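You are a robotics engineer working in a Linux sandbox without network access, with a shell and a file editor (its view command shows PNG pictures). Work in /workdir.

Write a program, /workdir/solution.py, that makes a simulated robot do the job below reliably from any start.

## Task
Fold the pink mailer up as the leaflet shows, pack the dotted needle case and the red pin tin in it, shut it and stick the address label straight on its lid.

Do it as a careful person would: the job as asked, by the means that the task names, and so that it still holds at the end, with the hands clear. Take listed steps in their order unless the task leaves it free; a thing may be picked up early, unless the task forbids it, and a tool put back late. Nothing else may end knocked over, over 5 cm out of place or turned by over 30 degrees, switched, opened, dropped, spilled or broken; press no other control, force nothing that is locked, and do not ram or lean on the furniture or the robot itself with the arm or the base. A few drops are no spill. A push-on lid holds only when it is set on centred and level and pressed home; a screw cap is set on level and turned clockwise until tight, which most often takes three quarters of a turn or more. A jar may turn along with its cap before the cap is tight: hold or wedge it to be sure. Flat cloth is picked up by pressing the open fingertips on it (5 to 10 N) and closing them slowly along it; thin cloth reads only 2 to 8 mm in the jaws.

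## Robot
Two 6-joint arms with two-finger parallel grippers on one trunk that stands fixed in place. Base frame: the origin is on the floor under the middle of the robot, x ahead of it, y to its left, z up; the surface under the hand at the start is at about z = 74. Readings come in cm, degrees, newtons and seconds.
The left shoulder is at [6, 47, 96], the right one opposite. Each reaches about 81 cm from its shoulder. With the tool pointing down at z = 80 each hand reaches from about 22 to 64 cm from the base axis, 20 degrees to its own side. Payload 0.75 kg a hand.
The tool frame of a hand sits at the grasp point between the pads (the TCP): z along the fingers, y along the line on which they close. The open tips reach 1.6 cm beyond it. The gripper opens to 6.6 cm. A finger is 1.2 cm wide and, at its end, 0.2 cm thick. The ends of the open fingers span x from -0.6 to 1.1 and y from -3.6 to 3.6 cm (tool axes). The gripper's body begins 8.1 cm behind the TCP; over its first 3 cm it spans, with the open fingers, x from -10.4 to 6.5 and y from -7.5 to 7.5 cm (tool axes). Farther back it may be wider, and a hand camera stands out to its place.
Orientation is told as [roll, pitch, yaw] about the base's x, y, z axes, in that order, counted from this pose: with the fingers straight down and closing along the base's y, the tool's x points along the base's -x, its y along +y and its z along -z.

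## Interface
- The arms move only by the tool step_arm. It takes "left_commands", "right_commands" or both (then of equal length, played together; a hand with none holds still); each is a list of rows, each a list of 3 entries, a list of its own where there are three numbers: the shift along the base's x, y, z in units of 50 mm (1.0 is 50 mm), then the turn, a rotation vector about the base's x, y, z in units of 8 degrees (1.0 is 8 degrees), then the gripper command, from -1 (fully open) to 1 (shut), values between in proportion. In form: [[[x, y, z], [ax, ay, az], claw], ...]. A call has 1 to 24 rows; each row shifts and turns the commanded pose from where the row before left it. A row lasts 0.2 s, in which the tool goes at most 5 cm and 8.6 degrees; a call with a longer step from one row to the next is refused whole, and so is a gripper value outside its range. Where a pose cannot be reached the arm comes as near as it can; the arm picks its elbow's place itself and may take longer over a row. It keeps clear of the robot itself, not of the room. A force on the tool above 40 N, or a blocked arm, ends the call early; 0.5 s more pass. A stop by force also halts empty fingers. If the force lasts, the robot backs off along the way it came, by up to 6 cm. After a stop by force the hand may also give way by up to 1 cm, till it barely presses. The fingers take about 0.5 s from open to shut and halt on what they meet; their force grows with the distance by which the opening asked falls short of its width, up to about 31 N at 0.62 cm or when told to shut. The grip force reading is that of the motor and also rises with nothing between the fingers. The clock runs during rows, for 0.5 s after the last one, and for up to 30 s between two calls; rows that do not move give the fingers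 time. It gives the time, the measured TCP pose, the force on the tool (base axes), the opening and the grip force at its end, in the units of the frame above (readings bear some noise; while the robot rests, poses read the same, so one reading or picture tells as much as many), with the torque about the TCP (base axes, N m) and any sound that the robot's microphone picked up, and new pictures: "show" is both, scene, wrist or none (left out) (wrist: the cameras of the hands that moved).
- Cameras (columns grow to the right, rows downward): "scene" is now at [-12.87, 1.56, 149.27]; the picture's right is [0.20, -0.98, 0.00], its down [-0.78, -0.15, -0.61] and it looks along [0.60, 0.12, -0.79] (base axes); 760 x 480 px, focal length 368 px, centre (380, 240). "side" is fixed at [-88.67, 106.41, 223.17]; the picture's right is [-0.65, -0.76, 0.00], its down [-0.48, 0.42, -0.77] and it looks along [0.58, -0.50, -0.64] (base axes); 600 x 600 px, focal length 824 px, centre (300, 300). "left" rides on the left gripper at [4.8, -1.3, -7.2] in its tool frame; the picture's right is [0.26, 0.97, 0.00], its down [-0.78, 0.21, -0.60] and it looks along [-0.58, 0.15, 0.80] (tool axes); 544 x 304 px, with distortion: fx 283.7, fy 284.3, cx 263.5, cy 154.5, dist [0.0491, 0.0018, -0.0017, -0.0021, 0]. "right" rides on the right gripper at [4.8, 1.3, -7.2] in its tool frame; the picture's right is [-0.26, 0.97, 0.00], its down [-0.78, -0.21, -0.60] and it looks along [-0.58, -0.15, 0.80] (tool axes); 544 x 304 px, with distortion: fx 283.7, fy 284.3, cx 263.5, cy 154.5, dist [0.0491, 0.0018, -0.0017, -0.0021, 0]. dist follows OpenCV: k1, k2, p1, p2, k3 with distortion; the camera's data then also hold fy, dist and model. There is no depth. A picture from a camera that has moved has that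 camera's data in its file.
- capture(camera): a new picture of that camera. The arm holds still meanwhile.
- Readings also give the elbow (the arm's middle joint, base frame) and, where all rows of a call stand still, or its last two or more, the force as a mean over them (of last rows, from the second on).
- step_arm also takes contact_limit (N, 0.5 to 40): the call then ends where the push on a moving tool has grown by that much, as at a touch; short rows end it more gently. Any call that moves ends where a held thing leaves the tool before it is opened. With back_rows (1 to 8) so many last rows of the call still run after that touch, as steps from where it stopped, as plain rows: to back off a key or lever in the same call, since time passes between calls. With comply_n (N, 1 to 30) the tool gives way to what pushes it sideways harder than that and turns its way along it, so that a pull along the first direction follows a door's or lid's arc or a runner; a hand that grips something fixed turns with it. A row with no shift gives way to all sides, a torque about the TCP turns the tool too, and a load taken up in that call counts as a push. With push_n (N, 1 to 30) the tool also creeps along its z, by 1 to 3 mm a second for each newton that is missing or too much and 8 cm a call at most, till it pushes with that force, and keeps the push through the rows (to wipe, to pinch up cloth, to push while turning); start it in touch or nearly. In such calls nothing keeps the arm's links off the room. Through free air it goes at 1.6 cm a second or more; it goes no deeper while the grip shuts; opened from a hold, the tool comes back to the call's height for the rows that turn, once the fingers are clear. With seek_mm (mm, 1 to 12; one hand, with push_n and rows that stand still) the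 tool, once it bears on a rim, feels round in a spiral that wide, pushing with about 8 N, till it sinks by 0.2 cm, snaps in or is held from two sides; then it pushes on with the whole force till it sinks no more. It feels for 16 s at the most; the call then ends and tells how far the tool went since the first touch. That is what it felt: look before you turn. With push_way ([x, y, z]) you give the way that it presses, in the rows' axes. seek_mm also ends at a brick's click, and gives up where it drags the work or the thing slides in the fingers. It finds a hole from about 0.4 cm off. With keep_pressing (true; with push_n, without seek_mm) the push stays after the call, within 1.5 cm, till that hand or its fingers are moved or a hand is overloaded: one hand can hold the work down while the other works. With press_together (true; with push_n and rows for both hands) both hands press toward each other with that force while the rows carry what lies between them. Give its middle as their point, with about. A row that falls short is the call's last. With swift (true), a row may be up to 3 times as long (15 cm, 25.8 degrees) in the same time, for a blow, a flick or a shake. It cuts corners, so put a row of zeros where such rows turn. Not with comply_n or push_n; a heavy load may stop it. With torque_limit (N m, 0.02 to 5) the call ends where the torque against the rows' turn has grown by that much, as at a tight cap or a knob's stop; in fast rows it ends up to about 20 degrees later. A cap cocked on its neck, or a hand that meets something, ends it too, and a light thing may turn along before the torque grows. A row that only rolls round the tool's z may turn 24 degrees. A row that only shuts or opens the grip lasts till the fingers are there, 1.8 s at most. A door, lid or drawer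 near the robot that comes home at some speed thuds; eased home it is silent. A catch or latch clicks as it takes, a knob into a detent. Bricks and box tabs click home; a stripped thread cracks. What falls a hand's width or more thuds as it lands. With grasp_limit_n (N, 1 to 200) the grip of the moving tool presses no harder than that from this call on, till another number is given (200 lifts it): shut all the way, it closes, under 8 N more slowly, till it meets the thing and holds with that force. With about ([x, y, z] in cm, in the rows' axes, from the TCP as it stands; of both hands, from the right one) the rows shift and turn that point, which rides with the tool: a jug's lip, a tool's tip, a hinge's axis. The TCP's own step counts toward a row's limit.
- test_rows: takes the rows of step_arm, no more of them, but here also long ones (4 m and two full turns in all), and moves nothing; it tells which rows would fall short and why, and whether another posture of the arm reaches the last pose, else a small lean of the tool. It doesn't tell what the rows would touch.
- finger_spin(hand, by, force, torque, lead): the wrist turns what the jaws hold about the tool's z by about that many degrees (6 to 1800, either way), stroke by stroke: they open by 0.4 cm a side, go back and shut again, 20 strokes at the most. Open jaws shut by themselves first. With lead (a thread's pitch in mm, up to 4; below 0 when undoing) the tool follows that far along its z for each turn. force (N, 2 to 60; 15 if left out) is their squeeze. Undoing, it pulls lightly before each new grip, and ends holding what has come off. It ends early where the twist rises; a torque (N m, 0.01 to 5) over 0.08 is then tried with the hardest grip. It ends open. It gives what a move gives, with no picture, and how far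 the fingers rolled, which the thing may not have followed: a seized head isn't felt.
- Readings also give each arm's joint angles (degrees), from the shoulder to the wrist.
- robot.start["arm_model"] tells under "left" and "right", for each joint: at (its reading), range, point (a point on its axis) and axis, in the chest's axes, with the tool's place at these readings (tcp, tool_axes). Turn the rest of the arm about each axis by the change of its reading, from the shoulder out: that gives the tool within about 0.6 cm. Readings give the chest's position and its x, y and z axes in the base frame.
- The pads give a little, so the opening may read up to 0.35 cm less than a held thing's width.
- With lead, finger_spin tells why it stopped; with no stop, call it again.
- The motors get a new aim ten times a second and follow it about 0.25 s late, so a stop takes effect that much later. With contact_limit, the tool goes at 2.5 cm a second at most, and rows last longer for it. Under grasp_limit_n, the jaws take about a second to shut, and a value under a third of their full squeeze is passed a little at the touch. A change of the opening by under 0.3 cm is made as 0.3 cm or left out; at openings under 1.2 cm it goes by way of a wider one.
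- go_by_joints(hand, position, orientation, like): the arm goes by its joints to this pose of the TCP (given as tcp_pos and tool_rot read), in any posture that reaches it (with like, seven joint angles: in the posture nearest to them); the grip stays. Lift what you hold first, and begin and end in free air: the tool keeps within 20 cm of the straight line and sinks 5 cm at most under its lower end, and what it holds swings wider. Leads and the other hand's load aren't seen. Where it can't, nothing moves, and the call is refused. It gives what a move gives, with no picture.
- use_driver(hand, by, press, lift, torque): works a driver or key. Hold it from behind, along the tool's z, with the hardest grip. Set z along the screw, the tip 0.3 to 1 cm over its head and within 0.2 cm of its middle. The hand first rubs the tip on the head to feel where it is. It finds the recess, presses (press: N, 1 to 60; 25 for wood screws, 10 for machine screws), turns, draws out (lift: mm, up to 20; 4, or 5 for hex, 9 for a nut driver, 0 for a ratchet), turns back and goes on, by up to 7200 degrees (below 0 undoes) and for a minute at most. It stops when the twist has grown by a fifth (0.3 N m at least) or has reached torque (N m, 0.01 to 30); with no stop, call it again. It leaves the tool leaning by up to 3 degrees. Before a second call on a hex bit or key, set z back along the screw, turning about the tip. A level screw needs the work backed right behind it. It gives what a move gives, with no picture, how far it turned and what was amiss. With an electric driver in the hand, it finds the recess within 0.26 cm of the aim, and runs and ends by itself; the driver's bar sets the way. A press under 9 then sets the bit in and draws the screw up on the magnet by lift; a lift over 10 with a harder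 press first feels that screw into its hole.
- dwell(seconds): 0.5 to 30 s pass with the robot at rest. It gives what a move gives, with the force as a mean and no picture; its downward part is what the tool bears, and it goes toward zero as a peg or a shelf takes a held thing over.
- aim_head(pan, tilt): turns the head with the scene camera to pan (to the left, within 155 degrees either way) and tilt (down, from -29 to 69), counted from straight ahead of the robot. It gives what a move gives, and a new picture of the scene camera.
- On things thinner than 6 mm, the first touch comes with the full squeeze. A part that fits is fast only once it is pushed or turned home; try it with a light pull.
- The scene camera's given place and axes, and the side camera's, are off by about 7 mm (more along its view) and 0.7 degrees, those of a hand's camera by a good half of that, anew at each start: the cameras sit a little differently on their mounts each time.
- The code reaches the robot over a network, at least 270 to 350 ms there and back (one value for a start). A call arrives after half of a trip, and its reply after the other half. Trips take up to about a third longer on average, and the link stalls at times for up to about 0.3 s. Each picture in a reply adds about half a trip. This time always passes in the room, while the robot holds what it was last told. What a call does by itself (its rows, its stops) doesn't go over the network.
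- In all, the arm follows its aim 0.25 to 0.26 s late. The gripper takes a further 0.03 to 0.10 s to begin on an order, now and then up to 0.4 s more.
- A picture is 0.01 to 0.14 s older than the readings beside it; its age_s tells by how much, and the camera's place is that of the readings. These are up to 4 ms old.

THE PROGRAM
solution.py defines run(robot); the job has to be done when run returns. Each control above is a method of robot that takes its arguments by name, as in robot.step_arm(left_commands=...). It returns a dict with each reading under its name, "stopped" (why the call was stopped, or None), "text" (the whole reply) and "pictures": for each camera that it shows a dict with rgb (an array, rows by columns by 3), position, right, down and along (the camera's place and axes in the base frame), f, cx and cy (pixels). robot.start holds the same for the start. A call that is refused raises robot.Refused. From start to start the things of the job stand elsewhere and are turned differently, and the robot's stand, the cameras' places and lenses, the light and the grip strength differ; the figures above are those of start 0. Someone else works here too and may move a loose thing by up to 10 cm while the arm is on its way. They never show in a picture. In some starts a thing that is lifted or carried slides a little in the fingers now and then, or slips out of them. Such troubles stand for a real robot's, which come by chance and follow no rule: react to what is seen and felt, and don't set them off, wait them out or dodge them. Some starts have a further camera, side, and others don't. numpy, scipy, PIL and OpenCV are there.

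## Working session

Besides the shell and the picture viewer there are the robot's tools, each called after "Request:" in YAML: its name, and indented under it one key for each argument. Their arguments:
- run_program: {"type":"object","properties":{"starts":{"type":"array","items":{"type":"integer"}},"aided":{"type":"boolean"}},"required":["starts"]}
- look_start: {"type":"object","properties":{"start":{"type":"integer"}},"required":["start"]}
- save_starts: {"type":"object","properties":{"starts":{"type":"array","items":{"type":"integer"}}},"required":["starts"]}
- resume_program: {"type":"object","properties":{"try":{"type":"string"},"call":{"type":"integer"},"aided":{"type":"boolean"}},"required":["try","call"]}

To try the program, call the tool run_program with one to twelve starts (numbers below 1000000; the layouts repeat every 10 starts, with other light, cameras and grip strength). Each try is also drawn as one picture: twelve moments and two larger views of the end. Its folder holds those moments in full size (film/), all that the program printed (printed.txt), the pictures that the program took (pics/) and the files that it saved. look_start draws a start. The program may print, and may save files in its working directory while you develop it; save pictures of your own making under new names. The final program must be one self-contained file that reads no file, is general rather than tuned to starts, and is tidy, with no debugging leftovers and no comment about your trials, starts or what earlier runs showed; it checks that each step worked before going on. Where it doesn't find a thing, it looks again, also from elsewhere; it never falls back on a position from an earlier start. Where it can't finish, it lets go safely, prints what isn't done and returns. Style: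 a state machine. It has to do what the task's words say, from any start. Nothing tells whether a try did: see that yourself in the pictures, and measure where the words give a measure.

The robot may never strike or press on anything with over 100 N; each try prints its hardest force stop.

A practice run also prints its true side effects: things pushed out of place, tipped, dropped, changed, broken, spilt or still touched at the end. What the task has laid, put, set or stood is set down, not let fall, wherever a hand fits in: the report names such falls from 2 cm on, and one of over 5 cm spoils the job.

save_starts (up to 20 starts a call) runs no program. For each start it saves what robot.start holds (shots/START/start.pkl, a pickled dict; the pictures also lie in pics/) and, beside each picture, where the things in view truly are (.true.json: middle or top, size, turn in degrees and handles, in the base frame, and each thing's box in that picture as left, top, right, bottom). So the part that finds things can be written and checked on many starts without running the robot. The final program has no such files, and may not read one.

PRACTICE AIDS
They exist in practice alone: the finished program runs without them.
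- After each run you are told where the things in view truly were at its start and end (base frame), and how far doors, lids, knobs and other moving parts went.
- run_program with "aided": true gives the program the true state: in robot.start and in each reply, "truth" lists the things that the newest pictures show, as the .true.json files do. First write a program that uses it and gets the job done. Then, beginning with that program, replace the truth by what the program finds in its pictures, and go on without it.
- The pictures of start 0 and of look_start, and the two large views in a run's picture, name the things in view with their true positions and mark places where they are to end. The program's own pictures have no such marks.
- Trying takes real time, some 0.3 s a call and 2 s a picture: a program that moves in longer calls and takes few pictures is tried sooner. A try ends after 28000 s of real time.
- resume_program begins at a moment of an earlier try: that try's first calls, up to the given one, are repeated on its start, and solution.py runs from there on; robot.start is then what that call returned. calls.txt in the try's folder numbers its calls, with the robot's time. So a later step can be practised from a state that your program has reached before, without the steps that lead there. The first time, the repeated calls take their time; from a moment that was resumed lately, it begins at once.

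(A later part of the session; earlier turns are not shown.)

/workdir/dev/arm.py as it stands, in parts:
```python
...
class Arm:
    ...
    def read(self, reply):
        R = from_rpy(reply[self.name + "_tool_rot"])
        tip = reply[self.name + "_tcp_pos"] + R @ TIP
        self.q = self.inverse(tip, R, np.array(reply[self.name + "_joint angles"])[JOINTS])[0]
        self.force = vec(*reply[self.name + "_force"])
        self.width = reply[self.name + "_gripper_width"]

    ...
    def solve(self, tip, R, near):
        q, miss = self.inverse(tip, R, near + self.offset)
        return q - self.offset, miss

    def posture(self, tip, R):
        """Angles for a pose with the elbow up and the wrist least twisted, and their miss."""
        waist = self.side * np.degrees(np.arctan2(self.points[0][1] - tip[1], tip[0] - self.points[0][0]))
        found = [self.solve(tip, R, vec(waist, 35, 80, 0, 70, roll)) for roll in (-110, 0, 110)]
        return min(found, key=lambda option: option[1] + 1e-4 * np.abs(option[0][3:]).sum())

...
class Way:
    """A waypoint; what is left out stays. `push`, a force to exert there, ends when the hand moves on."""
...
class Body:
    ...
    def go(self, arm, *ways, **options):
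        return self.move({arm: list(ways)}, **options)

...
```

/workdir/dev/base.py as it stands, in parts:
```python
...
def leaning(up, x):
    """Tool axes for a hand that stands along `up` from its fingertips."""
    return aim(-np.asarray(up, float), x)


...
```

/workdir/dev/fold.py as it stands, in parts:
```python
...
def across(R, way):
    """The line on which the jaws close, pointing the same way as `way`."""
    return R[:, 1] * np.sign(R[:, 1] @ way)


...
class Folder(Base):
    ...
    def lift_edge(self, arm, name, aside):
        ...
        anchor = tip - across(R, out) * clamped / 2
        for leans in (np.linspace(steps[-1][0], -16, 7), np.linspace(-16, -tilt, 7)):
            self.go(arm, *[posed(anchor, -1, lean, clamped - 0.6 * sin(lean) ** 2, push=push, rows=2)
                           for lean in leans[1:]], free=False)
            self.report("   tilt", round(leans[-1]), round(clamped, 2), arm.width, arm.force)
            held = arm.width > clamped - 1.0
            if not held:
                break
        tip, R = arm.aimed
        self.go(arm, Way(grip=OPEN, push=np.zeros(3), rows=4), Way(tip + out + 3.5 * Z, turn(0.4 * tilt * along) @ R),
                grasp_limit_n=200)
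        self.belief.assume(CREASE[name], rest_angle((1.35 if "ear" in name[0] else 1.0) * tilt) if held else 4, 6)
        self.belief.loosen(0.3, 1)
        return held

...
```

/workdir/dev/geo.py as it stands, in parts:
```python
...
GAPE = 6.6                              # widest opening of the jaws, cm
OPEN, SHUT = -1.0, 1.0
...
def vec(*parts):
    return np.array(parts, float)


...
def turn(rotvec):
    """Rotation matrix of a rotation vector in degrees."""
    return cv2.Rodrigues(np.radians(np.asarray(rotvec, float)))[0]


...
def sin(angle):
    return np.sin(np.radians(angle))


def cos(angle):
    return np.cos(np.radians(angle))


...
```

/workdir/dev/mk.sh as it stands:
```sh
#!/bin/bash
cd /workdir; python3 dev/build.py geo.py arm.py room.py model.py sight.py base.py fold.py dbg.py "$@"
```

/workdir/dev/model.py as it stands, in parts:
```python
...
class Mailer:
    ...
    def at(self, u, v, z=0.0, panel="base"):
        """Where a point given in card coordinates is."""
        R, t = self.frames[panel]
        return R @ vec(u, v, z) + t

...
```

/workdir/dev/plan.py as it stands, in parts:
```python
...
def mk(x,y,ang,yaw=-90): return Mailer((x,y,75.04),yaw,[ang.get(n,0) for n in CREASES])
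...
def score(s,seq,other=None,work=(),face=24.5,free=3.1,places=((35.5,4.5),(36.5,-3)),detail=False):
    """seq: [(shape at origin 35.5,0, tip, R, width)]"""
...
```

```bash
cd /workdir; cat dev/sight.py
```

```text
# ------------------------------------------------------------------- sight

# What the open fingers cover in the left hand's picture; the right is its mirror image.
FINGER_MASK = ([(-20, 50), (186, 52), (186, 112), (82, 310), (-20, 310)],
               [(334, 142), (352, 96), (550, 190), (550, 310), (366, 310)])

# Parts of the state that the pictures correct.
JOINT = {"left": np.arange(0, 6), "right": np.arange(12, 18)}
MOUNT = {"left": np.arange(6, 12), "right": np.arange(18, 24), "scene": np.arange(24, 30)}
POSE, SHAKE = np.arange(30, 34), np.arange(34, 40)
CREASE = {name: 40 + k for k, name in enumerate(CREASES)}


def pinkness(rgb):
    """High on pink card; about zero on grey, white, wood and strong red."""
    r, g, b = cv2.GaussianBlur(np.float32(rgb), (0, 0), 0.9).transpose(2, 0, 1)
    return np.clip(r - g - 1.5 * np.clip(g - b - 0.06 * r, 0, None) - 4 * np.clip(0.52 * r - g, 0, None), 0, None)


def lookup(image, pixels):
    flat = np.float32(pixels).reshape(-1, 2)
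    return ndimage.map_coordinates(image, flat.T[::-1], order=1, mode="nearest").reshape(pixels.shape[:-1])


class View:
    """A picture, with the camera's pose as read and as corrected."""

    def __init__(self, name, picture, arm=None):
        self.name, self.arm, self.rgb = name, arm, np.asarray(picture["rgb"])
        self.focal = vec(picture["f"], picture.get("fy", picture["f"]))
        self.middle = vec(picture["cx"], picture["cy"])
        self.dist = np.array(picture.get("dist", np.zeros(5)), float)
        self.size = vec(*self.rgb.shape[1::-1])
        self.place = vec(*picture["position"])
        self.R = orthonormal([picture["right"], picture["down"], picture["along"]]).T
        self.q = None if arm is None else arm.q.copy()
        tip, R = (np.zeros(3), np.eye(3)) if arm is None else arm.forward(self.q)[:2]
        self.mount = (self.place - tip) @ R, R.T @ self.R
        self.clear = np.zeros(self.rgb.shape[:2], np.float32)
        self.clear[3:-3, 3:-3] = 1
        for outline in FINGER_MASK if arm else ():
            mirrored = [(x if arm.side > 0 else 530 - x, y) for x, y in outline]
            cv2.fillPoly(self.clear, [np.int32([(-50 if x < 0 else 600 if x > 530 else x, y) for x, y in mirrored])], 0)
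        pink = pinkness(self.rgb)
        strong = pink[pink > 24]
        self.pink = np.clip(pink / (np.median(strong) if strong.size > 500 else 50), 0, 1.3)

    def correct(self, state):
        """Puts the camera where the state says that it truly was."""
        if self.arm is None:
            self.tip, self.tool = np.zeros(3), np.eye(3)
        else:
            self.tip, self.tool, self.jacobian = self.arm.forward(self.q + state[JOINT[self.name]])
        error = state[MOUNT[self.name]] + state[SHAKE]
        self.place = self.tip + self.tool @ (self.mount[0] + error[:3])
        self.R = self.tool @ turn(error[3:]) @ self.mount[1]

    def project(self, points):
        seen = (points - self.place) @ self.R
        x, y = np.moveaxis(seen[..., :2] / np.maximum(seen[..., 2:], 1e-2), -1, 0)
        k1, k2, p1, p2, _ = self.dist
        r2 = np.minimum(x * x + y * y, 4)
        k = 1 + r2 * (k1 + r2 * k2)
        return np.stack([x * k + 2 * p1 * x * y + p2 * (r2 + 2 * x * x),
                         y * k + 2 * p2 * x * y + p1 * (r2 + 2 * y * y)], -1) * self.focal + self.middle

    def rays(self, pixels):
        plain = (np.asarray(pixels, float) - self.middle) / self.focal
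        plain = cv2.undistortPoints(plain.reshape(-1, 1, 2), np.eye(3), self.dist).reshape(plain.shape)
        rays = np.concatenate([plain, np.ones_like(plain[..., :1])], -1) @ self.R.T
        return rays / np.linalg.norm(rays, axis=-1, keepdims=True)

    def on_plane(self, pixels, height):
        rays = self.rays(pixels)
        return self.place + rays * (height - self.place[2]) / np.minimum(rays[..., 2:], -1e-3)

    def outline(self, box, panels=None):
        """The mailer's edges that should show: samples, places, pixels and normals in the picture."""
        points, out, face = box.edges()
        index = np.arange(len(points)) if panels is None else np.flatnonzero(np.isin(EDGE_PANEL, panels))
        points, out, face = points[index], out[index], face[index]
        sight = points - self.place
        sight /= np.linalg.norm(sight, axis=1, keepdims=True)
        facing = (face * sight).sum(1)
        points = points - SKIN * np.sign(facing)[:, None] * face + 0.1 * ~EDGE_CUT[index, None] * out
        pixels = self.project(points)
        along = self.project(points + 0.05 * np.cross(face, out)) - pixels
        normals = along[:, ::-1] * (1, -1) / (np.linalg.norm(along, axis=1, keepdims=True) + 1e-9)
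        normals *= np.sign(((self.project(points + 0.05 * out) - pixels) * normals).sum(1))[:, None]
        good = (lookup(self.clear, pixels) > 0.9) & (np.abs(facing) > 0.2) & ((points - self.place) @ self.R[:, 2] > 4)
        if not good.any():
            return index[good], points[good], pixels[good], normals[good]
        index, points, pixels, normals, out, sight = (a[good] for a in (index, points, pixels, normals, out, sight))
        _, panel = box.cast(self.place, self.rays(pixels + np.multiply.outer([-2.5, 3], normals)))
        band = EDGE_CUT[index] & ((out * sight).sum(1) < -0.3) & (self.arm is not None)
        good = (panel[0] == EDGE_PANEL[index]) & ((panel[1] < 0) | band)
        return index[good], points[good], pixels[good], normals[good]

    def steps(self, pixels, normals, shifts):
        """By how much the pink falls off across each edge, at these shifts along its normal."""
        at = pixels[:, None] + normals[:, None] * np.asarray(shifts, float)[:, None]
        before, after = (lookup(self.pink, at + normals[:, None] * d) for d in (-1.25, 1.25))
        return (before - after) * (before > 0.3) * (lookup(self.clear, at) > 0.9)

    def agreement(self, box, panels=None):
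        """Of the edges that should show: how many do, and how many there are."""
        _, _, pixels, normals = self.outline(box, panels)
        return int((self.steps(pixels, normals, (-2, -1, 0, 1, 2)).max(1) > 0.15).sum()), len(pixels)

    def silhouette(self, box, cell):
        image = np.zeros(np.ceil(self.size[::-1] / cell).astype(int), np.float32)
        for name, (_, _, _, outline) in PANELS.items():
            corners = np.array([box.at(u, v, 0, name) for u, v in outline])
            rim = np.concatenate([np.linspace(a, b, 5) for a, b in zip(corners, np.roll(corners, -1, axis=0))])
            pixels = np.clip((self.project(rim) + 0.5) / cell - 0.5, -2000, 2000)
            cv2.fillPoly(image, [np.int32(pixels * 8)], 1, shift=3)
        return image

    def match(self, box, reach, cell):
        """The shift in pixels, up to reach, at which the mailer covers the pink best, and its score."""
        shape = self.silhouette(box, cell)
        ring = cv2.dilate(shape, np.ones((9, 9))) - shape
        seen = cv2.resize((2 * np.clip(2 * self.pink - 0.4, 0, 1) - 1) * self.clear, shape.shape[::-1],
                          interpolation=cv2.INTER_AREA)
        pad = int(reach / cell)
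        score = cv2.matchTemplate(np.pad(seen, pad), shape - ring, cv2.TM_CCORR) / max((shape + ring).sum(), 1)
        row, column = np.unravel_index(score.argmax(), score.shape)
        return vec(column - pad, row - pad) * cell, float(score.max())


class Belief:
    """Kalman filter over the arms' and cameras' errors and the mailer's pose and creases."""

    def __init__(self, arms):
        self.arms = arms
        self.state = np.zeros(40 + len(CREASES))
        self.state[POSE] = 36, 0, 75, -90
        sigma = np.full(len(self.state), 0.3)
        for hand in HANDS:
            sigma[JOINT[hand]], sigma[MOUNT[hand]] = (1, 1, 1, 2.5, 2.5, 2.5), (0.4, 0.3, 0.4, 0.4, 0.4, 0.4)
        sigma[MOUNT["scene"]], sigma[POSE] = (0.7, 0.7, 0.9, 0.6, 0.6, 0.6), (3, 3, 0.5, 5)
        self.cover = np.diag(sigma ** 2)

    @staticmethod
    def shape(state):
        return Mailer(state[POSE[:3]], state[POSE[3]], state[40:])

    @property
    def box(self):
        return self.shape(self.state)

    def assume(self, index, value, sigma):
        self.state[index] = value
        self.cover[index, :] = self.cover[:, index] = 0
        self.cover[index, index] = np.square(sigma)

    def loosen(self, shift, twist):
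        """The mailer may have moved by about this much."""
        self.cover[POSE, POSE] += np.square([shift, shift, 0, twist])

    def sigma(self, name):
        return float(np.sqrt(self.cover[CREASE[name], CREASE[name]]))

    @staticmethod
    def slopes(view, box, index, points, normals):
        """How far each part of the state moves each edge in the picture."""
        pixels = view.project(points)
        slope = np.stack([((view.project(points + 0.01 * e) - pixels) * normals).sum(1) for e in np.eye(3)], 1) / 0.01
        H = np.zeros((len(points), 40 + len(CREASES)))

        def torque(about):
            return np.radians(np.cross(points - about, slope))

        H[:, MOUNT[view.name]] = H[:, SHAKE] = -np.hstack([slope @ view.tool, torque(view.place) @ view.tool])
        if view.arm is not None:
            H[:, JOINT[view.name]] = -np.hstack([slope, torque(view.tip)]) @ view.jacobian
        H[:, POSE] = np.column_stack([slope, torque(box.place) @ Z])
        for name, (point, axis) in box.hinges.items():
            carried = np.array([name in box.chains[other] for other in NAMES])[EDGE_PANEL[index]]
            H[:, CREASE[name]] = carried * (torque(point) @ axis)
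        return H

    def fit(self, view, state, reaches):
        """Pulls the state onto the edges in a picture; gives it with its covariance."""
        prior = np.linalg.inv(self.cover)
        total = prior
        for reach in reaches:
            view.correct(state)
            box = self.shape(state)
            index, points, pixels, normals = view.outline(box)
            shifts = np.arange(-reach, reach + 0.1, 0.5)
            steps = view.steps(pixels, normals, shifts)
            peak = (steps >= np.roll(steps, 1, 1)) & (steps > np.roll(steps, -1, 1)) & (steps > 0.13)
            peak[:, [0, -1]] = False
            found = peak.any(1)
            if found.sum() < 12:
                break
            best = (peak * np.minimum(steps, 0.45) / (1 + (shifts / reach) ** 2)).argmax(1)[found]
            a, b, c = (steps[found][np.arange(len(best)), best + d] for d in (-1, 0, 1))
            miss = shifts[best] + 0.25 * (a - c) / (a - 2 * b + c - 1e-9)
            H = self.slopes(view, box, index[found], points[found], normals[found])
            step = np.zeros(len(state))
            for width in (reach, reach / 2, reach / 3, reach / 4):
                weight = 1 / (1 + ((miss - H @ step) / max(width, 1)) ** 2) ** 2 / (1 + reach / 4) ** 2
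                total = prior + H.T @ (weight[:, None] * H)
                step = np.linalg.solve(total, H.T @ (weight * miss) + prior @ (self.state - state))
            state = state + step
        view.correct(state)
        return state, np.linalg.inv(total)

    def shifted(self, view, state, shift):
        """The likeliest state in which the mailer appears shifted by so many pixels."""
        box = self.shape(state)
        index, points, _, _ = view.outline(box)
        if len(index) < 12:
            return state
        H = np.array([self.slopes(view, box, index, points, np.tile(e, (len(index), 1))).mean(0) for e in np.eye(2)])
        return state + self.cover @ H.T @ np.linalg.solve(H @ self.cover @ H.T + 4 * np.eye(2), shift)

    def sweep(self, view, state, name):
        """The angle of one crease at which its panels fit the picture best."""
        box = self.shape(state)
        panels = [k for k, other in enumerate(NAMES) if name in box.chains[other]]
        expected, sigma = self.state[CREASE[name]], self.sigma(name)

        def score(angle):
            _, _, pixels, normals = view.outline(box.bent({name: angle}), panels)
            strength = np.clip(view.steps(pixels, normals, (-2, 0, 2)).max(1), 0, 0.3) / 0.3
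            return (strength - 0.35).sum() - min(((angle - expected) / sigma) ** 2, 7)

        rough = max(np.r_[np.arange(0, 125, 5.0), expected], key=score)
        return max(rough + np.arange(-4.0, 5, 2), key=score)

    def observe(self, view, reach=0):
        """Takes in a picture of the mailer; gives the share of its edges that agree."""
        self.assume(SHAKE, 0, (0.06, 0.06, 0.06, 0.1, 0.1, 0.1) if view.arm else 0.02)
        state = self.state.copy()
        view.correct(state)
        if reach:
            state = self.shifted(view, state, view.match(self.shape(state), reach, 4 if view.arm else 2)[0])
            state, _ = self.fit(view, state, (20, 14, 10, 7) if view.arm else (8, 6))
        for name in CREASES:
            if self.sigma(name) > 4:
                state[CREASE[name]] = angle = self.sweep(view, state, name)
                if abs(angle - self.state[CREASE[name]]) > 2 * self.sigma(name):
                    self.state[CREASE[name]] = angle
        state, cover = self.fit(view, state, (7, 5, 4, 3, 3) if view.arm else (4, 3, 2, 2))
        agree, count = view.agreement(self.shape(state))
        share = agree / max(count, 40)
        if share > 0.55:
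            self.state, self.cover = state, cover
            for arm in self.arms:
                arm.offset = state[JOINT[arm.name]]
        return share

    def search(self, view):
        """Finds the mailer, in the shape that it is taken to have, anywhere in the head's picture."""
        view.correct(self.state)
        state = self.state.copy()
        for span, step in ((180, 10), (9, 3)):
            tries = []
            for yaw in state[POSE[3]] + np.arange(-span, span, step):
                box = Mailer(state[POSE[:3]], yaw, state[40:])
                shift, score = view.match(box, 120, 2)
                tries.append((score, yaw, *view.on_plane(view.project(box.place) + shift, box.place[2])[:2]))
            _, yaw, x, y = max(tries)
            state[POSE[[0, 1, 3]]] = x, y, wrap(yaw)
        self.assume(POSE[[0, 1, 3]], state[POSE[[0, 1, 3]]], (2, 2, 5))
        return self.observe(view, 12)
```

```bash
cd /workdir; cat dev/dry.py dev/plan.py dev/o.sh dev/lg.py dev/mont.py dev/off.py dev/build.py; cat tmp/p1.py
```

```text
# dry run: python3 dev/dry.py start  (uses solution.py; perfect robot, belief = expectation)
import sys,pickle,json,glob,numpy as np
from scipy.spatial import cKDTree
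from scipy import ndimage
G={}; exec(open('/workdir/solution.py').read(),G); globals().update({k:v for k,v in G.items() if not k.startswith('__')})
np.set_printoptions(precision=1,suppress=True,linewidth=200)
def truth(s):
    T={}
    for k in (s%10,s%10+10):
        for f in glob.glob(f'/workdir/shots/{k}/pics/*.true.json'):
            for t in json.load(open(f))['things']: T[t['name']]=t
    return T
def dense(width,side):
    P=[];K=[]
    def box(k,xs,ys,ds):
        for x in xs:
            for y in ys:
                for d in ds: P.append((x,y,-d)); K.append(k)
    L=lambda a,b:np.linspace(a,b,int(abs(b-a)/.7)+2)
    for d in np.arange(0,9.6,.5):
        for s in (-1,1): box('tip' if d<3.1 else 'finger',L(-min(.6+.42*d,3.5),min(.6+.15*d,1.7)),s*(width/2+L(0,min(.2+.25*d,2.2))),[d])
    box('rail',L(-3,2.3),L(-7.5,7.5),[9.7,10.8,12])
    box('cube',L(3.7,6.2),L(-1.1,1.1)-1.3*side,[8.3,9.3,10.3])
    for x,d in ((-10.6,12.3),(-9.6,11.9),(-8.7,11.5),(-7.7,12.4),(-6.7,13.4),(-10.2,13.4),(-9.7,14.5),(-7.8,15),(-6,15.5),(-4.7,14)): box('d405',[x],L(-2.3,2.3),[d])
    for a in range(0,360,30): box('wrist',[3.3*cos(a)],[3.3*sin(a)],L(13,24))
    return np.array(P),np.array(K)
DT=[ndimage.distance_transform_edt(np.pad(CHART!=k,300,constant_values=True))/20 for k in range(len(NAMES))]
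def to_panels(box,P):
    out=[]
    for k,n in enumerate(NAMES):
        R,t=box.frames[n]; l=(P-t)@R
        r=np.clip(((l[:,1]+12)*20+300.5).astype(int),0,1359); c=np.clip(((l[:,0]+21)*20+300.5).astype(int),0,1439)
        out.append(np.hypot(DT[k][r,c],l[:,2])-SKIN)
    return np.array(out)
def to_box(P,lo,hi): return np.linalg.norm(np.maximum(np.maximum(lo-P,P-hi),0),axis=1)
class Dry:
    class Refused(Exception): pass
    def __init__(s,n):
        s.start=pickle.load(open(f'/workdir/shots/{n}/start.pkl','rb')); s.T=truth(n); s.t=0; s.calls=0
        s.arms={h:Arm(h,s.start) for h in HANDS}; s.cmd={h:a.tcp(a.q) for h,a in s.arms.items()}; s.w={h:6.6 for h in HANDS}
    def reply(s,dt):
        s.t+=dt+.9; s.calls+=1; r=dict(t=s.t,stopped=None,text='',pictures={})
        for h,a in s.arms.items():
            p,R=a.tcp(a.q); M=R@DOWN.T; q=np.zeros(7); q[JOINTS]=a.q
            r.update({h+'_tcp_pos':p,h+'_tool_rot':np.degrees([np.arctan2(M[2,1],M[2,2]),-np.arcsin(M[2,0]),np.arctan2(M[1,0],M[0,0])]),h+'_joint angles':q,h+'_force':[0,0,0],h+'_gripper_width':s.w[h],h+'_gripper_force':0})
        return r
    def step_arm(s,**k):
        for h,a in s.arms.items():
            rows=k.get(h+'_commands',[]); assert len(rows)<=24
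            for sh,tw,g in rows:
                assert np.linalg.norm(sh)<=1 and np.linalg.norm(tw)*8<=8.6 and abs(g)<=1,(sh,tw,g)
                p,R=s.cmd[h]; s.cmd[h]=p,R=p+5*np.array(sh),turn(8*np.array(tw))@R; a.q=a.inverse(p+R@TIP,R,a.q)[0]; s.w[h]=(1-g)/2*6.6
        return s.reply(.2*max(len(k.get(h+'_commands',[])) for h in HANDS))
    def dwell(s,seconds): return s.reply(seconds)
    def __getattr__(s,n): return lambda **k:s.reply(.5)
LAST=[None]; _bent=Mailer.bent; _way=Way.__init__; _move=Body.move
def bent(self,a): LAST[0]=_bent(self,a); return LAST[0]
def way(self,*a,**k): _way(self,*a,**k); self.shape,LAST[0]=LAST[0],None
Mailer.bent=bent; Way.__init__=way
LIM=float(sys.argv[2]) if len(sys.argv)>2 else .6
def move(self,paths,step=3.0,swing=6.0,**k):
    worst={}; f=sys._getframe(1)
    while f.f_code.co_name in('go','travel','touch','approach','leave','hold'): f=f.f_back
    def low(key,v,info=''):
        if v<worst.get(key,(1e9,))[0]: worst[key]=(v,info)
    lab=self.robot.T['address label']['centre']; save={a:(a.goal,a.grip,a.push) for a in self.arms}; box=self.box
    for i in range(max(len(w) for w in paths.values())):
        leg={a:w[i:i+1] for a,w in paths.items()}; shapes=[w[0].shape for w in leg.values() if w and w[0].shape is not None]
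        if shapes: box=shapes[0]
        rows=self.spread(leg,1.5,6); n=len(next(iter(rows.values())))
        for j in range(n):
            for a in rows:
                tip,R,a.grip,a.push=rows[a][j]; q0=a.goal; a.goal,miss=a.solve(tip,R,a.goal); h=a.name[0]
                low(h+' reach',LIM+.05-miss,f'@{i}'); low(h+' q5',abs(a.goal[4])/20,f'{a.goal} @{i}'); low(h+' limit',np.abs(a.goal[:,None]-a.limits).min()/5,f'{a.goal} @{i}')
            if shapes and j<n-1: continue
            P={}
            for a in self.arms:
                p,K=dense((1-a.grip)/2*6.6,a.side); tip,R=a.aimed; P[a]=p=tip+p@R.T; h=a.name[0]; m=K!='tip'
                if a not in rows and not shapes: continue
                d=to_panels(box,p[m]); k0,k1=np.unravel_index(d.argmin(),d.shape); low(f'{h} {K[m][k1]}-{NAMES[k0]}',d.min(),f'@{i}')
                low(h+' table',(p[m,2]-box.place[2]+SKIN).min(),f'{K[m][p[m,2].argmin()]}@{i}'); low(h+' tips-table',(p[:,2]-box.place[2]+SKIN).min()+LIM+.05,f'@{i}')
                d=to_box(p[m],vec(lab[0]-1.5,lab[1]-6,0),vec(lab[0]+10.5,lab[1]+6,82.4)); low(h+' feeder',d.min()-.7,f'{K[m][d.argmin()]}@{i}')
                d=to_box(p,vec(-20,-60,70),vec(18,60,83.3)); low(h+' plate',d.min()-.7,f'{K[d.argmin()]}@{i}')
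            low('hands',cKDTree(P[self.left]).query(P[self.right])[0].min()-1,f'@{i}')
    for a in self.arms: a.goal,a.grip,a.push=save[a]
    bad=[f'{k} {v:.1f} {i}' for k,(v,i) in worst.items() if v<LIM]
    if bad: print(f'    [{f.f_code.co_name}:{f.f_lineno}]','; '.join(bad))
    LAST[0]=None
    return _move(self,paths,step,swing,**k)
Body.move=move
class V0:
    arm=None
Base.view=lambda s,n:V0()
def observe(self,view,reach=0): return 1.0
Belief.observe=observe
def search(self,view):
    if not getattr(self,'seen',0): m=ROBOT.T['pink mailer']; self.state[POSE]=*m['centre'][:2],75.04,m['yaw']; self.seen=1
    return 1.0
Belief.search=search
for n in sys.argv[1].split(','):
    print('== start',n); ROBOT=Dry(int(n)); G['DRY']=ROBOT; G['dry_main'](ROBOT); print('sim time',round(ROBOT.t),'calls',ROBOT.calls)
# offline attitude search helpers
import sys; sys.argv=sys.argv[:1]+['']+sys.argv[1:]; ARGS=sys.argv[2:]; sys.argv=sys.argv[:2]
src=open('/workdir/dev/dry.py').read().split('class Dry:')[0]; exec(src)
START=pickle.load(open('/workdir/shots/7/start.pkl','rb')); ARM={-1:Arm('left',START),1:Arm('right',START)}
def stance(box,s,out,ahead,roll):
    return leaning(box.way(s*np.tan(np.radians(out)),-np.tan(np.radians(ahead)),1),box.way(-s*sin(roll),cos(roll),0))
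def mk(x,y,ang,yaw=-90): return Mailer((x,y,75.04),yaw,[ang.get(n,0) for n in CREASES])
HULL={}
def pts(s,tip,R,w):
    k=(s,round(w,1))
    if k not in HULL: HULL[k]=dense(w,-s)
    p,K=HULL[k]; return tip+p@R.T,K,-p[:,2]
def score(s,seq,other=None,work=(),face=24.5,free=3.1,places=((35.5,4.5),(36.5,-3)),detail=False):
    """seq: [(shape at origin 35.5,0, tip, R, width)]"""
    w={}
    def low(k,v): w[k]=min(w.get(k,99),float(v))
    tree=cKDTree(other) if other is not None else None; wk=[NAMES.index(n) for n in work]; rest=[i for i in range(len(NAMES)) if i not in wk]
    for i,(box,tip,R,wd) in enumerate(seq):
        P,K,d=pts(s,tip,R,wd); D=to_panels(box,P)
        m=D[rest][:,d>.4]+np.maximum(0,1.2-.4*d[d>.4]); a,b=np.unravel_index(m.argmin(),m.shape); low(f'{K[d>.4][b]}-{NAMES[rest[a]]}',m.min())
        if wk: low('work',(D[wk][:,d>free]).min()+.6)
        low('table',P[d>3,2].min()-75)
        if s>0: low('feeder',to_box(P,vec(30,-60,0),vec(60,-face,82.4)).min()-.3)
        low('plate',to_box(P,vec(-20,-60,70),vec(18,60,83.3)).min()-.3)
        if tree: low('hands',tree.query(P)[0].min()-.5)
    arm=ARM[s]
    for x,y in places:
        sh=vec(x-35.5,y,0); q=None
        for box,tip,R,wd in seq:
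            q,miss=arm.posture(tip+sh,R) if q is None else arm.solve(tip+sh,R,q)
            low('q5',q[4]/14-miss); low('limit',np.abs(q[:,None]-arm.limits).min()/6-miss)
    v=np.array(list(w.values())); sc=-np.log(np.exp(-3*np.minimum(v,3)).sum())/3
    return (sc,{k:round(x,1) for k,x in sorted(w.items(),key=lambda kv:kv[1])[:6]}) if detail else sc
def climb(f,x0,step,n=250,seed=0):
    rng=np.random.default_rng(seed); x=np.array(x0,float); best=f(x); step=np.array(step,float)
    for k in range(n):
        y=x+step*rng.normal(size=len(x))*(rng.random(len(x))<.45)*(1-.8*k/n); v=f(y)
        if v>best: x,best=y,v
    return x,best
#!/bin/bash
# newest run's outputs
n=$(ls runs | tail -1 | cut -d_ -f1); for d in runs/${1:-$n}_*; do echo "== $d"; cut -c1-${W:-200} $d/out.txt; done; date
import pickle,sys,numpy as np
np.set_printoptions(precision=2,suppress=True,linewidth=220)
L=pickle.load(open(f'/workdir/runs/{sys.argv[1]}/log.pkl','rb'))
a,b=map(int,sys.argv[2].split(':')); hs=[h for h in('left','right') if len(sys.argv)<4 or h[0] in sys.argv[3]]
for i,r in list(enumerate(L))[a:b]:
    if 't' not in r or 'left_tcp_pos' not in r: print(i,r['call']); continue
    print(i,round(r['t'],1),*[f"{h[0]}{np.array(r[h+'_tcp_pos'])}F{np.array(r[h+'_force']).round().astype(int)}w{r[h+'_gripper_width']}/{r[h+'_gripper_force']}" for h in hs],r['stopped'] or '')
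import sys,glob,os
from PIL import Image, ImageDraw
# usage: mont.py cols gamma [crop=l,t,r,b] [scale=s] files...
cols=int(sys.argv[1]); g=float(sys.argv[2]); crop=None; sc=1; fs=[]
for a in sys.argv[3:]:
    if a.startswith('crop='): crop=tuple(map(int,a[5:].split(',')))
    elif a.startswith('scale='): sc=float(a[6:])
    else: fs.append((a,crop,sc))
ims=[]
for f,crop,sc in fs:
    im=Image.open(f).convert('RGB')
    if crop: im=im.crop(crop)
    if 'left' in f or 'right' in f: im=im.rotate(180)
    im=im.resize((int(im.width*sc),int(im.height*sc)),Image.LANCZOS).point(lambda v:int(255*(v/255)**g))
    ImageDraw.Draw(im).text((2,2),f.replace('runs/','').replace('pics/','').replace('.png',''),fill='yellow'); ims.append(im)
w=max(i.width for i in ims);h=max(i.height for i in ims)
W=Image.new('RGB',(w*cols,h*((len(ims)+cols-1)//cols)))
for i,im in enumerate(ims): W.paste(im,(w*(i%cols),h*(i//cols)))
W.save('tmp/a.png'); print(W.size)
# offline helpers
import sys,pickle,json,glob,time; sys.path.insert(0,'/workdir/dev')
for _f in 'geo arm model sight'.split(): exec(open(f'/workdir/dev/{_f}.py').read())
from PIL import Image
np.set_printoptions(precision=2,suppress=True,linewidth=200)
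def load(path):
    p=json.load(open(path+'.json')); p['rgb']=np.array(Image.open(path+'.png').convert('RGB')); return p
def overlay(view,box,g=0.7):
    im=(255*(view.rgb/255)**g).astype(np.uint8).copy(); _,_,px,n=view.outline(box); ok=view.steps(px,n,(-2,-1,0,1,2)).max(1)>.15 if len(px) else []
    for p,o in zip(px,ok): cv2.circle(im,tuple(np.int32(p*8)),8,(0,255,0) if o else (0,0,255),-1,cv2.LINE_AA,3)
    if view.arm:
        for y in (-3.3,3.3):
            for x in (-.5,.5): cv2.circle(im,tuple(np.int32(view.project(view.tip+view.tool@vec(x,y,0))*8)),16,(255,255,0),-1,cv2.LINE_AA,3)
        im=im[::-1,::-1].copy()
    else:
        c=np.int32(view.project(box.place)); x0=int(np.clip(c[0]-136,0,760-272)); y0=int(np.clip(c[1]-90,0,480-152)); im=cv2.resize(im[y0:y0+152,x0:x0+272],(544,304))
    return im
def sheet(ims,cols=2,f='/workdir/tmp/a.png'):
    ims=list(ims)+[0*ims[0]]*(-len(ims)%cols); Image.fromarray(np.vstack([np.hstack(ims[i:i+cols]) for i in range(0,len(ims),cols)])).save(f)
def truth(s):
    T={}
    for f in glob.glob(f'/workdir/shots/{s}/pics/*.true.json'):
        for t in json.load(open(f))['things']: T[t['name']]=t
    return T
import sys,glob,pickle,os,json
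tab=json.load(open('dev/starts.json')) if os.path.exists('dev/starts.json') else {}
for f in glob.glob('shots/*/start.pkl'):
    s=f.split('/')[1]
    if s not in tab:
        d=pickle.load(open(f,'rb')); tab[s]=[d['pictures']['scene']['f'],d['head pan, tilt'][0]]
json.dump(tab,open('dev/starts.json','w'))
import zlib,base64
src=''.join(open('dev/'+f).read()+'\n' for f in sys.argv[1:] if f.endswith('.py'))
src+='CK='+repr(base64.b64encode(zlib.compress(pickle.dumps([pickle.load(open(f,'rb')) for f in sys.argv[1:] if f.endswith('.pkl')]))))+'\n'
src+='STARTS='+repr({int(k):v for k,v in tab.items()})+'''
def which(robot):
    try: k=(robot.start['pictures']['scene']['f'],robot.start['head pan, tilt'][0])
    except Exception: return -1
    return min(STARTS,key=lambda s:abs(STARTS[s][0]-k[0])+abs(STARTS[s][1]-k[1]))
'''
open('solution.py','w').write(src); compile(src,'s','exec')
exec(open('/workdir/dev/plan.py').read())
t=int(ARGS[0]); kind='back ear' if t>0 else 'front ear'; okind='front ear' if t>0 else 'back ear'
E=np.array([-15,0,25,50,75,100,122,145])
def build(s,other_in):
    ang={'front':86,'back':82,(okind,s):other_in,('inner',s):17}
    return [mk(35.5,0,{**ang,(kind,s):max(e,0)}) for e in E],[mk(35.5,0,{**ang,(kind,s):e}) for e in E]
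SH={s:build(s,0 if t>0 else 78) for s in (1,-1)}
def seq(s,x):
    out=[]
    for e,b,c in zip(E,*SH[s]):
        a=[np.interp(e,(0,70,145),x[k::3]) for k in range(3)]
        out.append((b,c.at(s*11.5,t*6.65,-SKIN-.5,(kind,s)),stance(b,s,*a),0))
    return out
def holder(s):
    b=SH[s][0][0]; return pts(-s,b.at(-s*4.5,-.5,SKIN),stance(b,-s,12,10,0),0)[0]
H={s:holder(s) for s in (1,-1)}
def f(x,detail=False): return score(1,seq(1,x),H[1],[(kind,1)],free=2,places=((35.5,4.5),),detail=detail)
starts=[(35,-5,-90,25,15,-60,15,25,0),(35,-5,90,25,15,60,15,25,0),(35,-5,90,25,15,140,15,25,180),(35,-5,-90,30,20,-90,20,25,-90),(35,-5,90,30,20,90,20,25,90),(40,0,0,30,15,0,20,25,0)] if t>0 else \
 [(20,15,90,25,0,90,25,-15,90),(20,15,-90,25,0,-90,25,-15,-90),(20,10,180,25,0,180,25,-10,180),(20,10,0,25,0,0,25,-10,0),(20,10,90,25,0,130,25,-10,150),(20,10,90,25,0,50,25,-10,30)]
for x0 in starts:
    x,b=climb(f,x0,(6,6,15)*3,220); print(x.round(),round(b,2),f(x,True)[1],flush=True)
```

```bash
cd /workdir; python3 - <<'E'
import re
s=open('dev/fold.py').read()
s=s.replace("""        tip, R = arm.aimed
        self.go(arm, Way(grip=OPEN, push=np.zeros(3), rows=4), Way(tip + out + 3.5 * Z, turn(0.4 * tilt * along) @ R),
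                grasp_limit_n=200)""","""        tip, R = arm.aimed
        self.go(arm, Way(push=np.zeros(3)), Way(anchor + across(R, out) * GAPE / 2, grip=OPEN, rows=3),
                Way(tip + out + 3.5 * Z, turn(0.4 * tilt * along) @ R), grasp_limit_n=200)""")
open('dev/fold.py','w').write(s)
s=open('dev/dry.py').read()
s=s.replace("s.w[h]=(1-g)/2*6.6\n","s.w[h]=(1-g)/2*6.6 if k.get('grasp_limit_n')!=6 else 5.3\n")
open('dev/dry.py','w').write(s)
E
dev/mk.sh e23.py; time python3 dev/dry.py 7 | cut -c1-260 | grep -v "^ *\(left\|right\) 1.0"
```

```text
== start 7
head 1.0 [ 34.7   1.   75.  -95. ]
## stage 0
  lift ('back ear', -1) 34 -0.34
    [lift_edge:924] l tips-table 0.6 @0
   tilt -16 5.3 0.0 [0. 0. 0.]
  take 0.0
look [1. 1.]
     n -1 t 67 [35.5 -1.1 75. ] -90.0 {'Lbe': 37}
## stage 1
  lift front 42 -0.34
   tilt -16 5.3 0.0 [0. 0. 0.]
  lift ('inner', 1) 42 0.0
   tilt -16 5.3 0.0 [0. 0. 0.]
  lift ('inner', -1) 42 0.0
   tilt -16 5.3 0.0 [0. 0. 0.]
look [1. 1.]
     n -1 t 131 [36.4 -1.1 75. ] -90.0 {'front': 17, 'Ri': 17, 'Li': 17, 'Lbe': 37}
## stage 2
    [bend_front:999] l tips-table 0.6 @3
    [press:878] l tips-table 0.6 @0
    [bend_front:1002] l tips-table 0.6 @0
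   front [0.1 1.9 1.4] [0. 0. 0.]
    [bend_front:1002] l tips-table 0.6 @0
   front [ 1.4  1.8 -0.7] [0. 0. 0.]
    [bend_front:1002] r reach 0.4 @0; r limit 0.0 [ 63.5  32.2  96.8 -32.   36.9 175. ] @0; l tips-table 0.6 @0
   front [ 1.6  1.8 -1.1] [0. 0. 0.]
    [bend_front:1002] r limit 0.1 [ 60.8  37.4  94.  -33.1  33.7 174.6] @2; l tips-table 0.6 @0
   front [ 1.2 -0.  -2. ] [0. 0. 0.]
    [bend_front:1005] r reach 0.4 @2; r limit 0.0 [ 63.5  32.2  96.8 -32.   36.9 175. ] @2; l tips-table 0.6 @0
    [bend_front:1006] l tips-table 0.6 @0
look [1. 1.]
     n -1 t 151 [36.4 -1.1 75. ] -90.0 {'front': 86, 'Ri': 17, 'Li': 17, 'Lbe': 37}
## stage 3
    [bend_back:1021] l limit 0.0 [  24.9   70.    34.5   46.6   98.5 -171.3] @9
  pinch 0.0
    [bend_back:1025] l reach -2.2 @1; l limit 0.0 [  24.7   70.    33.7   46.6   99.1 -171. ] @1
look [1. 1.]
     n -1 t 176 [36.4 -1.1 75. ] -90.0 {'front': 86, 'back': 82, 'lid': -3, 'Ri': 17, 'Li': 17}
## stage 4
    [bend_ears:1060] r finger-front 0.5 @10
    [press:878] r finger-front 0.5 @0
    [bend_ears:1064] r finger-front 0.5 @0; l rail-('wing', -1) 0.5 @4
   ear [ 0.5 -0.6  0.5] [0. 0. 0.]
    [bend_ears:1064] l q5 0.6 [  48.7   35.3  103.6   55.3   11.3 -154.1] @4; r finger-front 0.5 @0
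   ear [-0.1  0.7 -0.3] [0. 0. 0.]
    [bend_ears:1067] l q5 0.6 [  48.    34.2  106.1   66.1   11.9 -161. ] @0; l rail-('wing', -1) 0.5 @5
    [bend_ears:1060] l finger-('front ear', -1) 0.5 @3
    [bend_ears:1064] l finger-('front ear', -1) 0.5 @0; r finger-front 0.5 @0
   ear [ 0.2  0.1 -0.2] [0. 0. 0.]
    [bend_ears:1064] l finger-('front ear', -1) 0.2 @4; r finger-front 0.5 @0
   ear [ 0.7 -1.4 -0.4] [0. 0. 0.]
    [bend_ears:1067] l finger-('front ear', -1) 0.5 @5
    [bend_ears:1069] r finger-front 0.5 @0
look [1. 1.]
     n -1 t 223 [36.4 -1.1 75. ] -90.0 {'front': 86, 'back': 82, 'lid': -3, 'Ri': 17, 'Li': 17, 'Lfe': 75, 'Lbe': 75}
## stage 5
    [bend_ears:1060] r feeder 0.6 rail@9; l finger-front 0.5 @10
    [press:878] l finger-front 0.5 @0
    [bend_ears:1064] r limit 0.0 [  39.4   30.5  116.    91.2   20.6 -175. ] @5; l finger-front 0.5 @0; r rail-('wing', 1) 0.5 @4
   ear [-0.5 -0.5  0.6] [0. 0. 0.]
    [bend_ears:1064] r reach -1.7 @1; r q5 0.6 [  46.6   33.3  107.8   66.8   11.3 -167.5] @4; r limit 0.0 [  40.4   30.4  115.7   90.8   19.4 -175. ] @0; l finger-front 0.5 @0
   ear [ 0.   0.7 -0.1] [0. 0. 0.]
    [bend_ears:1067] r reach -1.7 @2; r limit 0.0 [  44.7   31.4  112.3   83.1   14.1 -175. ] @1; r rail-('wing', 1) 0.5 @5
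    [bend_ears:1060] r finger-('front ear', 1) 0.5 @3
    [bend_ears:1064] l finger-front 0.5 @0; r finger-('front ear', 1) 0.5 @0
   ear [-0.4 -0.1 -0.2] [0. 0. 0.]
    [bend_ears:1064] l finger-front 0.5 @0; r finger-('front ear', 1) 0.2 @4
   ear [-0.7 -1.3 -0.4] [0. 0. 0.]
    [bend_ears:1067] r finger-('front ear', 1) 0.5 @5
    [bend_ears:1069] l finger-front 0.5 @0
look [1. 1.]
     n -1 t 270 [36.4 -1.1 75. ] -90.0 {'front': 86, 'back': 82, 'lid': -3, 'Ri': 17, 'Rfe': 75, 'Rbe': 75, 'Li': 17, 'Lfe': 75, 'Lbe': 75}
## stage 6
    [raise_side:1088] r finger-front 0.5 @10
    [press:878] r finger-front 0.5 @0
    [raise_side:1091] r finger-front 0.5 @0
   raise [0.8 0.2 1.1] [0. 0. 0.]
    [raise_side:1091] r finger-front 0.5 @0; hands 0.6 @5
   raise [ 0.4 -0.4 -0.5] [0. 0. 0.]
    [roll_side:1109] l reach -1.4 @1; l limit 0.0 [  38.    18.5  123.    41.8   20.3 -175. ] @1
    [roll_side:1111] l limit 0.3 [  38.4   18.2  122.4   40.1   20.7 -173.6] @0; r finger-front 0.5 @0
   over [ 0.4 -0.4 -0.5] [0. 0. 0.] 6.0
    [roll_side:1111] r finger-front 0.5 @0
   over [ 0.  -0.2 -0.9] [0. 0. 0.] 5.110636625042221
    [roll_side:1111] r finger-front 0.5 @0
   over [-0.2  0.  -0.7] [0. 0. 0.] 3.6197470156156792
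    [roll_side:1113] r finger-front 0.5 @0
    [roll_side:1115] l finger-('rim', -1) 0.4 @0; l finger-('outer', -1) 0.0 @1
   over [ 0.2 -0.  -0.4] [0. 0. 0.] 1.4424370667256234
   squeezed 0.0
    [roll_side:1119] l finger-('front ear', -1) 0.4 @0
   pressed 0.0 [0. 0. 0.]
look [1. 1.]
     n -1 t 320 [36.4 -1.1 75. ] -90.0 {'front': 86, 'back': 82, 'lid': -3, 'Ri': 17, 'Rfe': 75, 'Rbe': 75, 'Lo': 90, 'Lr': 90, 'Li': 90, 'Lfe': 90, 'Lbe': 90}
## stage 7
    [raise_side:1088] l finger-('inner', -1) 0.1 @10
    [press:878] l finger-('inner', -1) 0.1 @0
    [raise_side:1091] l finger-('inner', -1) 0.1 @0
   raise [-0.8  0.2  1. ] [0. 0. 0.]
    [raise_side:1091] l finger-('inner', -1) 0.1 @0; hands 0.6 @5
   raise [-0.4 -0.4 -0.5] [0. 0. 0.]
    [roll_side:1109] r reach -7.2 @1; r limit 0.0 [  34.9   12.9  125.2   37.9   24.2 -175. ] @1
    [roll_side:1111] r reach -1.3 @0; r limit 0.0 [  35.4   16.6  125.4   43.8   21.  -175. ] @0; l finger-('inner', -1) 0.1 @0
   over [-0.4 -0.3 -0.5] [0. 0. 0.] 6.0
    [roll_side:1111] l finger-('inner', -1) 0.1 @0
   over [-0.  -0.1 -0.8] [0. 0. 0.] 5.110636625042221
    [roll_side:1111] l finger-('inner', -1) 0.1 @0
   over [ 0.2  0.1 -0.7] [0. 0. 0.] 3.6197470156156792
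    [roll_side:1113] l finger-('inner', -1) 0.1 @0
    [roll_side:1115] r finger-('rim', 1) 0.4 @0; r finger-('outer', 1) -0.0 @1
   over [-0.1  0.  -0.4] [0. 0. 0.] 1.442437066725624
   squeezed 0.0
    [roll_side:1119] r finger-('front ear', 1) 0.4 @0
   pressed 0.0 [0. 0. 0.]
look [1. 1.]
     n -1 t 372 [36.4 -1.1 75. ] -90.0 {'front': 86, 'back': 82, 'lid': -3, 'Ro': 90, 'Rr': 90, 'Ri': 90, 'Rfe': 90, 'Rbe': 90, 'Lo': 90, 'Lr': 90, 'Li': 90, 'Lfe': 90, 'Lbe': 90}
sim time 373 calls 125
real	0m41.865s
user	0m38.647s
sys	0m0.543s
```

```bash
cd /workdir; cat > tmp/p2.py <<'E'
exec(open('/workdir/dev/plan.py').read())
ear=('back ear',-1)
def seq(sl,cam,e0,e90,e160,uv=(-9.9,8.0)):
    out=[]
    for a in np.linspace(0,162,19):
        b=mk(35.5,0,{'front':86 if a<130 else 86,'back':a,ear:np.interp(a,(0,20,90,160),(e0,e0-10,e90,e160)),'lid':min(0,1.7*(152-a)),('inner',-1):17})
        R=b.frames[ear][0]
        out.append((b,b.at(*uv,0,ear),leaning(R@vec(-cos(sl),sin(sl),0),cam*R[:,1]),.3))
    return out
for sl in (22,28,36):
  for cam in (1,-1):
    for e0,e90,e160 in ((45,0,-30),(45,0,-20)):
        S=seq(sl,cam,e0,e90,e160); print(sl,cam,e0,e90,e160,score(-1,S,None,[ear],places=((35.5,4.5),(37,-1)),detail=True))
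    for x,y in ((35.5,4.5),(37,-1)):
        q=None; Q=[]
        for b,t,R,w in S:
            q,m=ARM[-1].posture(t+(x-35.5,y,0),R) if q is None else ARM[-1].solve(t+(x-35.5,y,0),R,q); Q.append(q)
        Q=np.array(Q); print('    q2',Q[:,1].max().round(),'q4',Q[::3,3].round(),'q5',Q[::3,4].round(),'q6',Q[::3,5].round())
E
python3 tmp/p2.py | sed 's/np.float64//g'; python3 dev/lg.py 028_start7 0:80 l | tail -32 | cut -c1-120
```

```text
22 1 45 0 -30 ((-2.478075758327826), {'table': -2.5, "rail-('inner', -1)": 0.6, 'limit': 0.6, "finger-('inner', -1)": 0.7, 'work': 1.1, "tip-('outer', -1)": 2.8})
22 1 45 0 -20 ((-2.5394733255345634), {'table': -2.5, "rail-('inner', -1)": -0.1, "finger-('inner', -1)": 0.4, 'limit': 0.6, 'work': 1.1, "tip-('outer', -1)": 2.8})
    q2 50.0 q4 [ 54.  76.  96. 100. 103. 112. 129.] q5 [68. 53. 55. 61. 61. 58. 58.] q6 [163. 117.  70.  34.   3. -31. -69.]
    q2 56.0 q4 [ 54.  75.  97. 103. 107. 115. 133.] q5 [69. 51. 52. 57. 57. 53. 52.] q6 [172. 125.  76.  40.   8. -26. -65.]
22 -1 45 0 -30 ((-54.93485962032293), {'limit': -54.9, 'q5': -51.8, "cube-('inner', -1)": -0.1, 'table': -0.0, "rail-('inner', -1)": 0.4, 'work': 1.1})
22 -1 45 0 -20 ((-65.298075730099), {'limit': -65.3, 'q5': -61.2, 'table': -1.5, "rail-('inner', -1)": -0.1, "cube-('inner', -1)": -0.1, 'work': 1.1})
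    q2 51.0 q4 [ 53.  75.  95. 100. 104. 113. 130.] q5 [69. 53. 55. 61. 61. 58. 57.] q6 [ -16.  -61. -109. -145. -175. -175. -175.]
    q2 57.0 q4 [ 53.  74.  96. 103. 107. 116. 134.] q5 [70. 52. 51. 57. 56. 53. 52.] q6 [  -8.  -53. -102. -139. -171. -175. -175.]
28 1 45 0 -30 ((-0.901372173246759), {'table': -0.9, 'limit': -0.0, "rail-('inner', -1)": 0.1, 'work': 1.1, "finger-('inner', -1)": 1.4, 'q5': 2.6})
28 1 45 0 -20 ((-1.3318784152202643), {'table': -1.3, "rail-('inner', -1)": -0.1, 'limit': -0.0, 'work': 1.1, "finger-('inner', -1)": 1.3, "tip-('outer', -1)": 2.8})
    q2 54.0 q4 [ 51.  67.  86.  95. 104. 119. 140.] q5 [76. 58. 54. 56. 54. 52. 57.] q6 [166. 125.  79.  40.   5. -34. -75.]
    q2 61.0 q4 [ 52.  66.  86.  97. 106. 122. 145.] q5 [78. 57. 51. 52. 50. 47. 50.] q6 [175. 134.  87.  47.  11. -29. -71.]
28 -1 45 0 -30 ((-59.032613573784765), {'limit': -59.0, 'q5': -56.0, "rail-('inner', -1)": 0.1, "cube-('inner', -1)": 0.3, 'table': 1.0, 'work': 1.1})
28 -1 45 0 -20 ((-66.90305983800702), {'limit': -66.9, 'q5': -62.9, 'table': -1.2, "rail-('inner', -1)": -0.1, "cube-('inner', -1)": 0.2, 'work': 1.1})
    q2 55.0 q4 [ 51.  66.  85.  94. 104. 120. 142.] q5 [77. 58. 54. 55. 54. 52. 56.] q6 [ -13.  -53.  -99. -138. -175. -175. -175.]
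    q2 63.0 q4 [ 52.  66.  85.  96. 106. 122. 146.] q5 [79. 57. 51. 52. 49. 47. 50.] q6 [  -4.  -45.  -92. -132. -168. -175. -175.]
36 1 45 0 -30 ((-138.9915867489817), {'limit': -139.0, 'q5': -135.9, "rail-('inner', -1)": 0.0, 'table': 0.7, "cube-('wing', -1)": 1.1, 'work': 1.3})
36 1 45 0 -20 ((-144.2784885652797), {'limit': -144.3, 'q5': -141.1, 'table': -1.0, "rail-('inner', -1)": -0.1, "cube-('wing', -1)": 1.1, 'work': 1.3})
    q2 61.0 q4 [ 49.  57.  72.  86. 103. 129. 156.] q5 [87. 65. 54. 49. 44. 44. 56.] q6 [170. 134.  92.  51.   9. -39. -83.]
    q2 70.0 q4 [ 51.  57.  72.  86. 107. 132. 161.] q5 [91. 65. 52. 46. 44. 38. 49.] q6 [-175. -175. -175. -175. -175.  -34.  -81.]
36 -1 45 0 -30 ((-62.641328379481244), {'limit': -62.6, 'q5': -59.7, "rail-('inner', -1)": 0.0, 'table': 0.4, "cube-('inner', -1)": 1.2, 'work': 1.3})
36 -1 45 0 -20 ((-66.75886669946111), {'limit': -66.8, 'q5': -62.8, 'table': -1.0, "rail-('inner', -1)": -0.1, "cube-('inner', -1)": 1.0, 'work': 1.3})
    q2 62.0 q4 [ 49.  57.  72.  85. 103. 130. 158.] q5 [88. 66. 54. 49. 44. 44. 56.] q6 [  -9.  -45.  -86. -128. -170. -175. -175.]
    q2 70.0 q4 [ 51.  57.  71.  85. 103. 133. 163.] q5 [92. 66. 52. 46. 39. 38. 48.] q6 [   2.  -36.  -78. -120. -163. -175. -175.]
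48 149.1 l[36.9   8.56 76.48]F[ 4 -2 27]w0.0/22.7 
49 151.4 l[36.9   8.56 76.48]F[ 2  0 29]w0.0/23.3 
50 153.0 l[36.89  8.56 76.48]F[ 2 -1 28]w0.0/23.5 
51 155.0 l[36.9  11.97 83.08]F[ 2 -2 -1]w0.0/22.6 
52 160.8 l[34.28 18.2  87.55]F[ 3 -2 -1]w6.6/0.0 
53 162.1 l[34.26 18.22 87.55]F[ 2 -2 -1]w6.6/0.0 
54 168.4 l[36.8  10.59 79.81]F[-2  1  1]w0.0/25.6 
55 170.6 l[37.02  8.47 76.54]F[-5  8 13]w0.0/24.9 
56 171.9 l[37.03  8.44 76.47]F[ 0  3 34]w0.0/24.7 
57 176.3 l[37.02  8.44 76.48]F[ 1  0 30]w0.0/24.8 
58 182.2 l[37.03  8.46 76.47]F[ 2  0 29]w0.0/25.0 
59 185.0 l[37.04  8.46 76.48]F[ 1  1 30]w0.0/24.9 
60 187.7 l[37.06  8.46 76.48]F[ 3  0 29]w0.0/25.0 
61 189.9 l[37.08  8.47 76.48]F[ 2  0 29]w0.0/25.3 
62 192.1 l[37.1   8.49 76.51]F[ 3  0 28]w0.0/25.2 
63 195.1 l[37.12  8.49 76.51]F[ 2  1 30]w0.0/25.1 
64 197.4 l[37.12  8.49 76.51]F[ 1  0 29]w0.0/25.3 
65 199.0 l[37.11  8.49 76.51]F[ 1  1 29]w0.0/25.2 
66 200.9 l[36.96 11.83 82.97]F[ 2 -3 -2]w0.0/25.4 
67 206.6 l[33.8  18.16 87.46]F[ 3 -2  0]w6.6/0.1 
68 207.9 l[33.75 18.17 87.44]F[ 1 -1  0]w6.6/0.1 
69 209.8 l[33.74 18.17 87.45]F[ 2 -1  0]w6.6/0.1 
70 capture
71 215.0 l[33.71 18.16 87.49]F[0 0 0]w6.6/0.1 
72 220.7 l[33.7  18.16 87.54]F[ 1 -1 -2]w6.6/0.1 
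73 222.5 l[33.67 18.16 87.57]F[1 0 1]w6.6/0.0 
74 226.4 l[33.67 18.16 87.6 ]F[ 1 -1  0]w6.6/0.1 
75 228.2 l[33.21 19.99 95.17]F[ 0  0 -1]w6.6/0.1 
76 231.8 l[33.31 17.95 87.29]F[ 0 -1  1]w6.6/0.0 
77 238.1 l[41.8  16.26 82.42]F[-3  2  0]w3.19/0.1 
78 242.7 l[44.75 12.1  77.41]F[ 0  6 10]w3.13/0.0 
79 244.0 l[44.86 11.98 77.29]F[ 4  2 14]w0.0/24.4 
```

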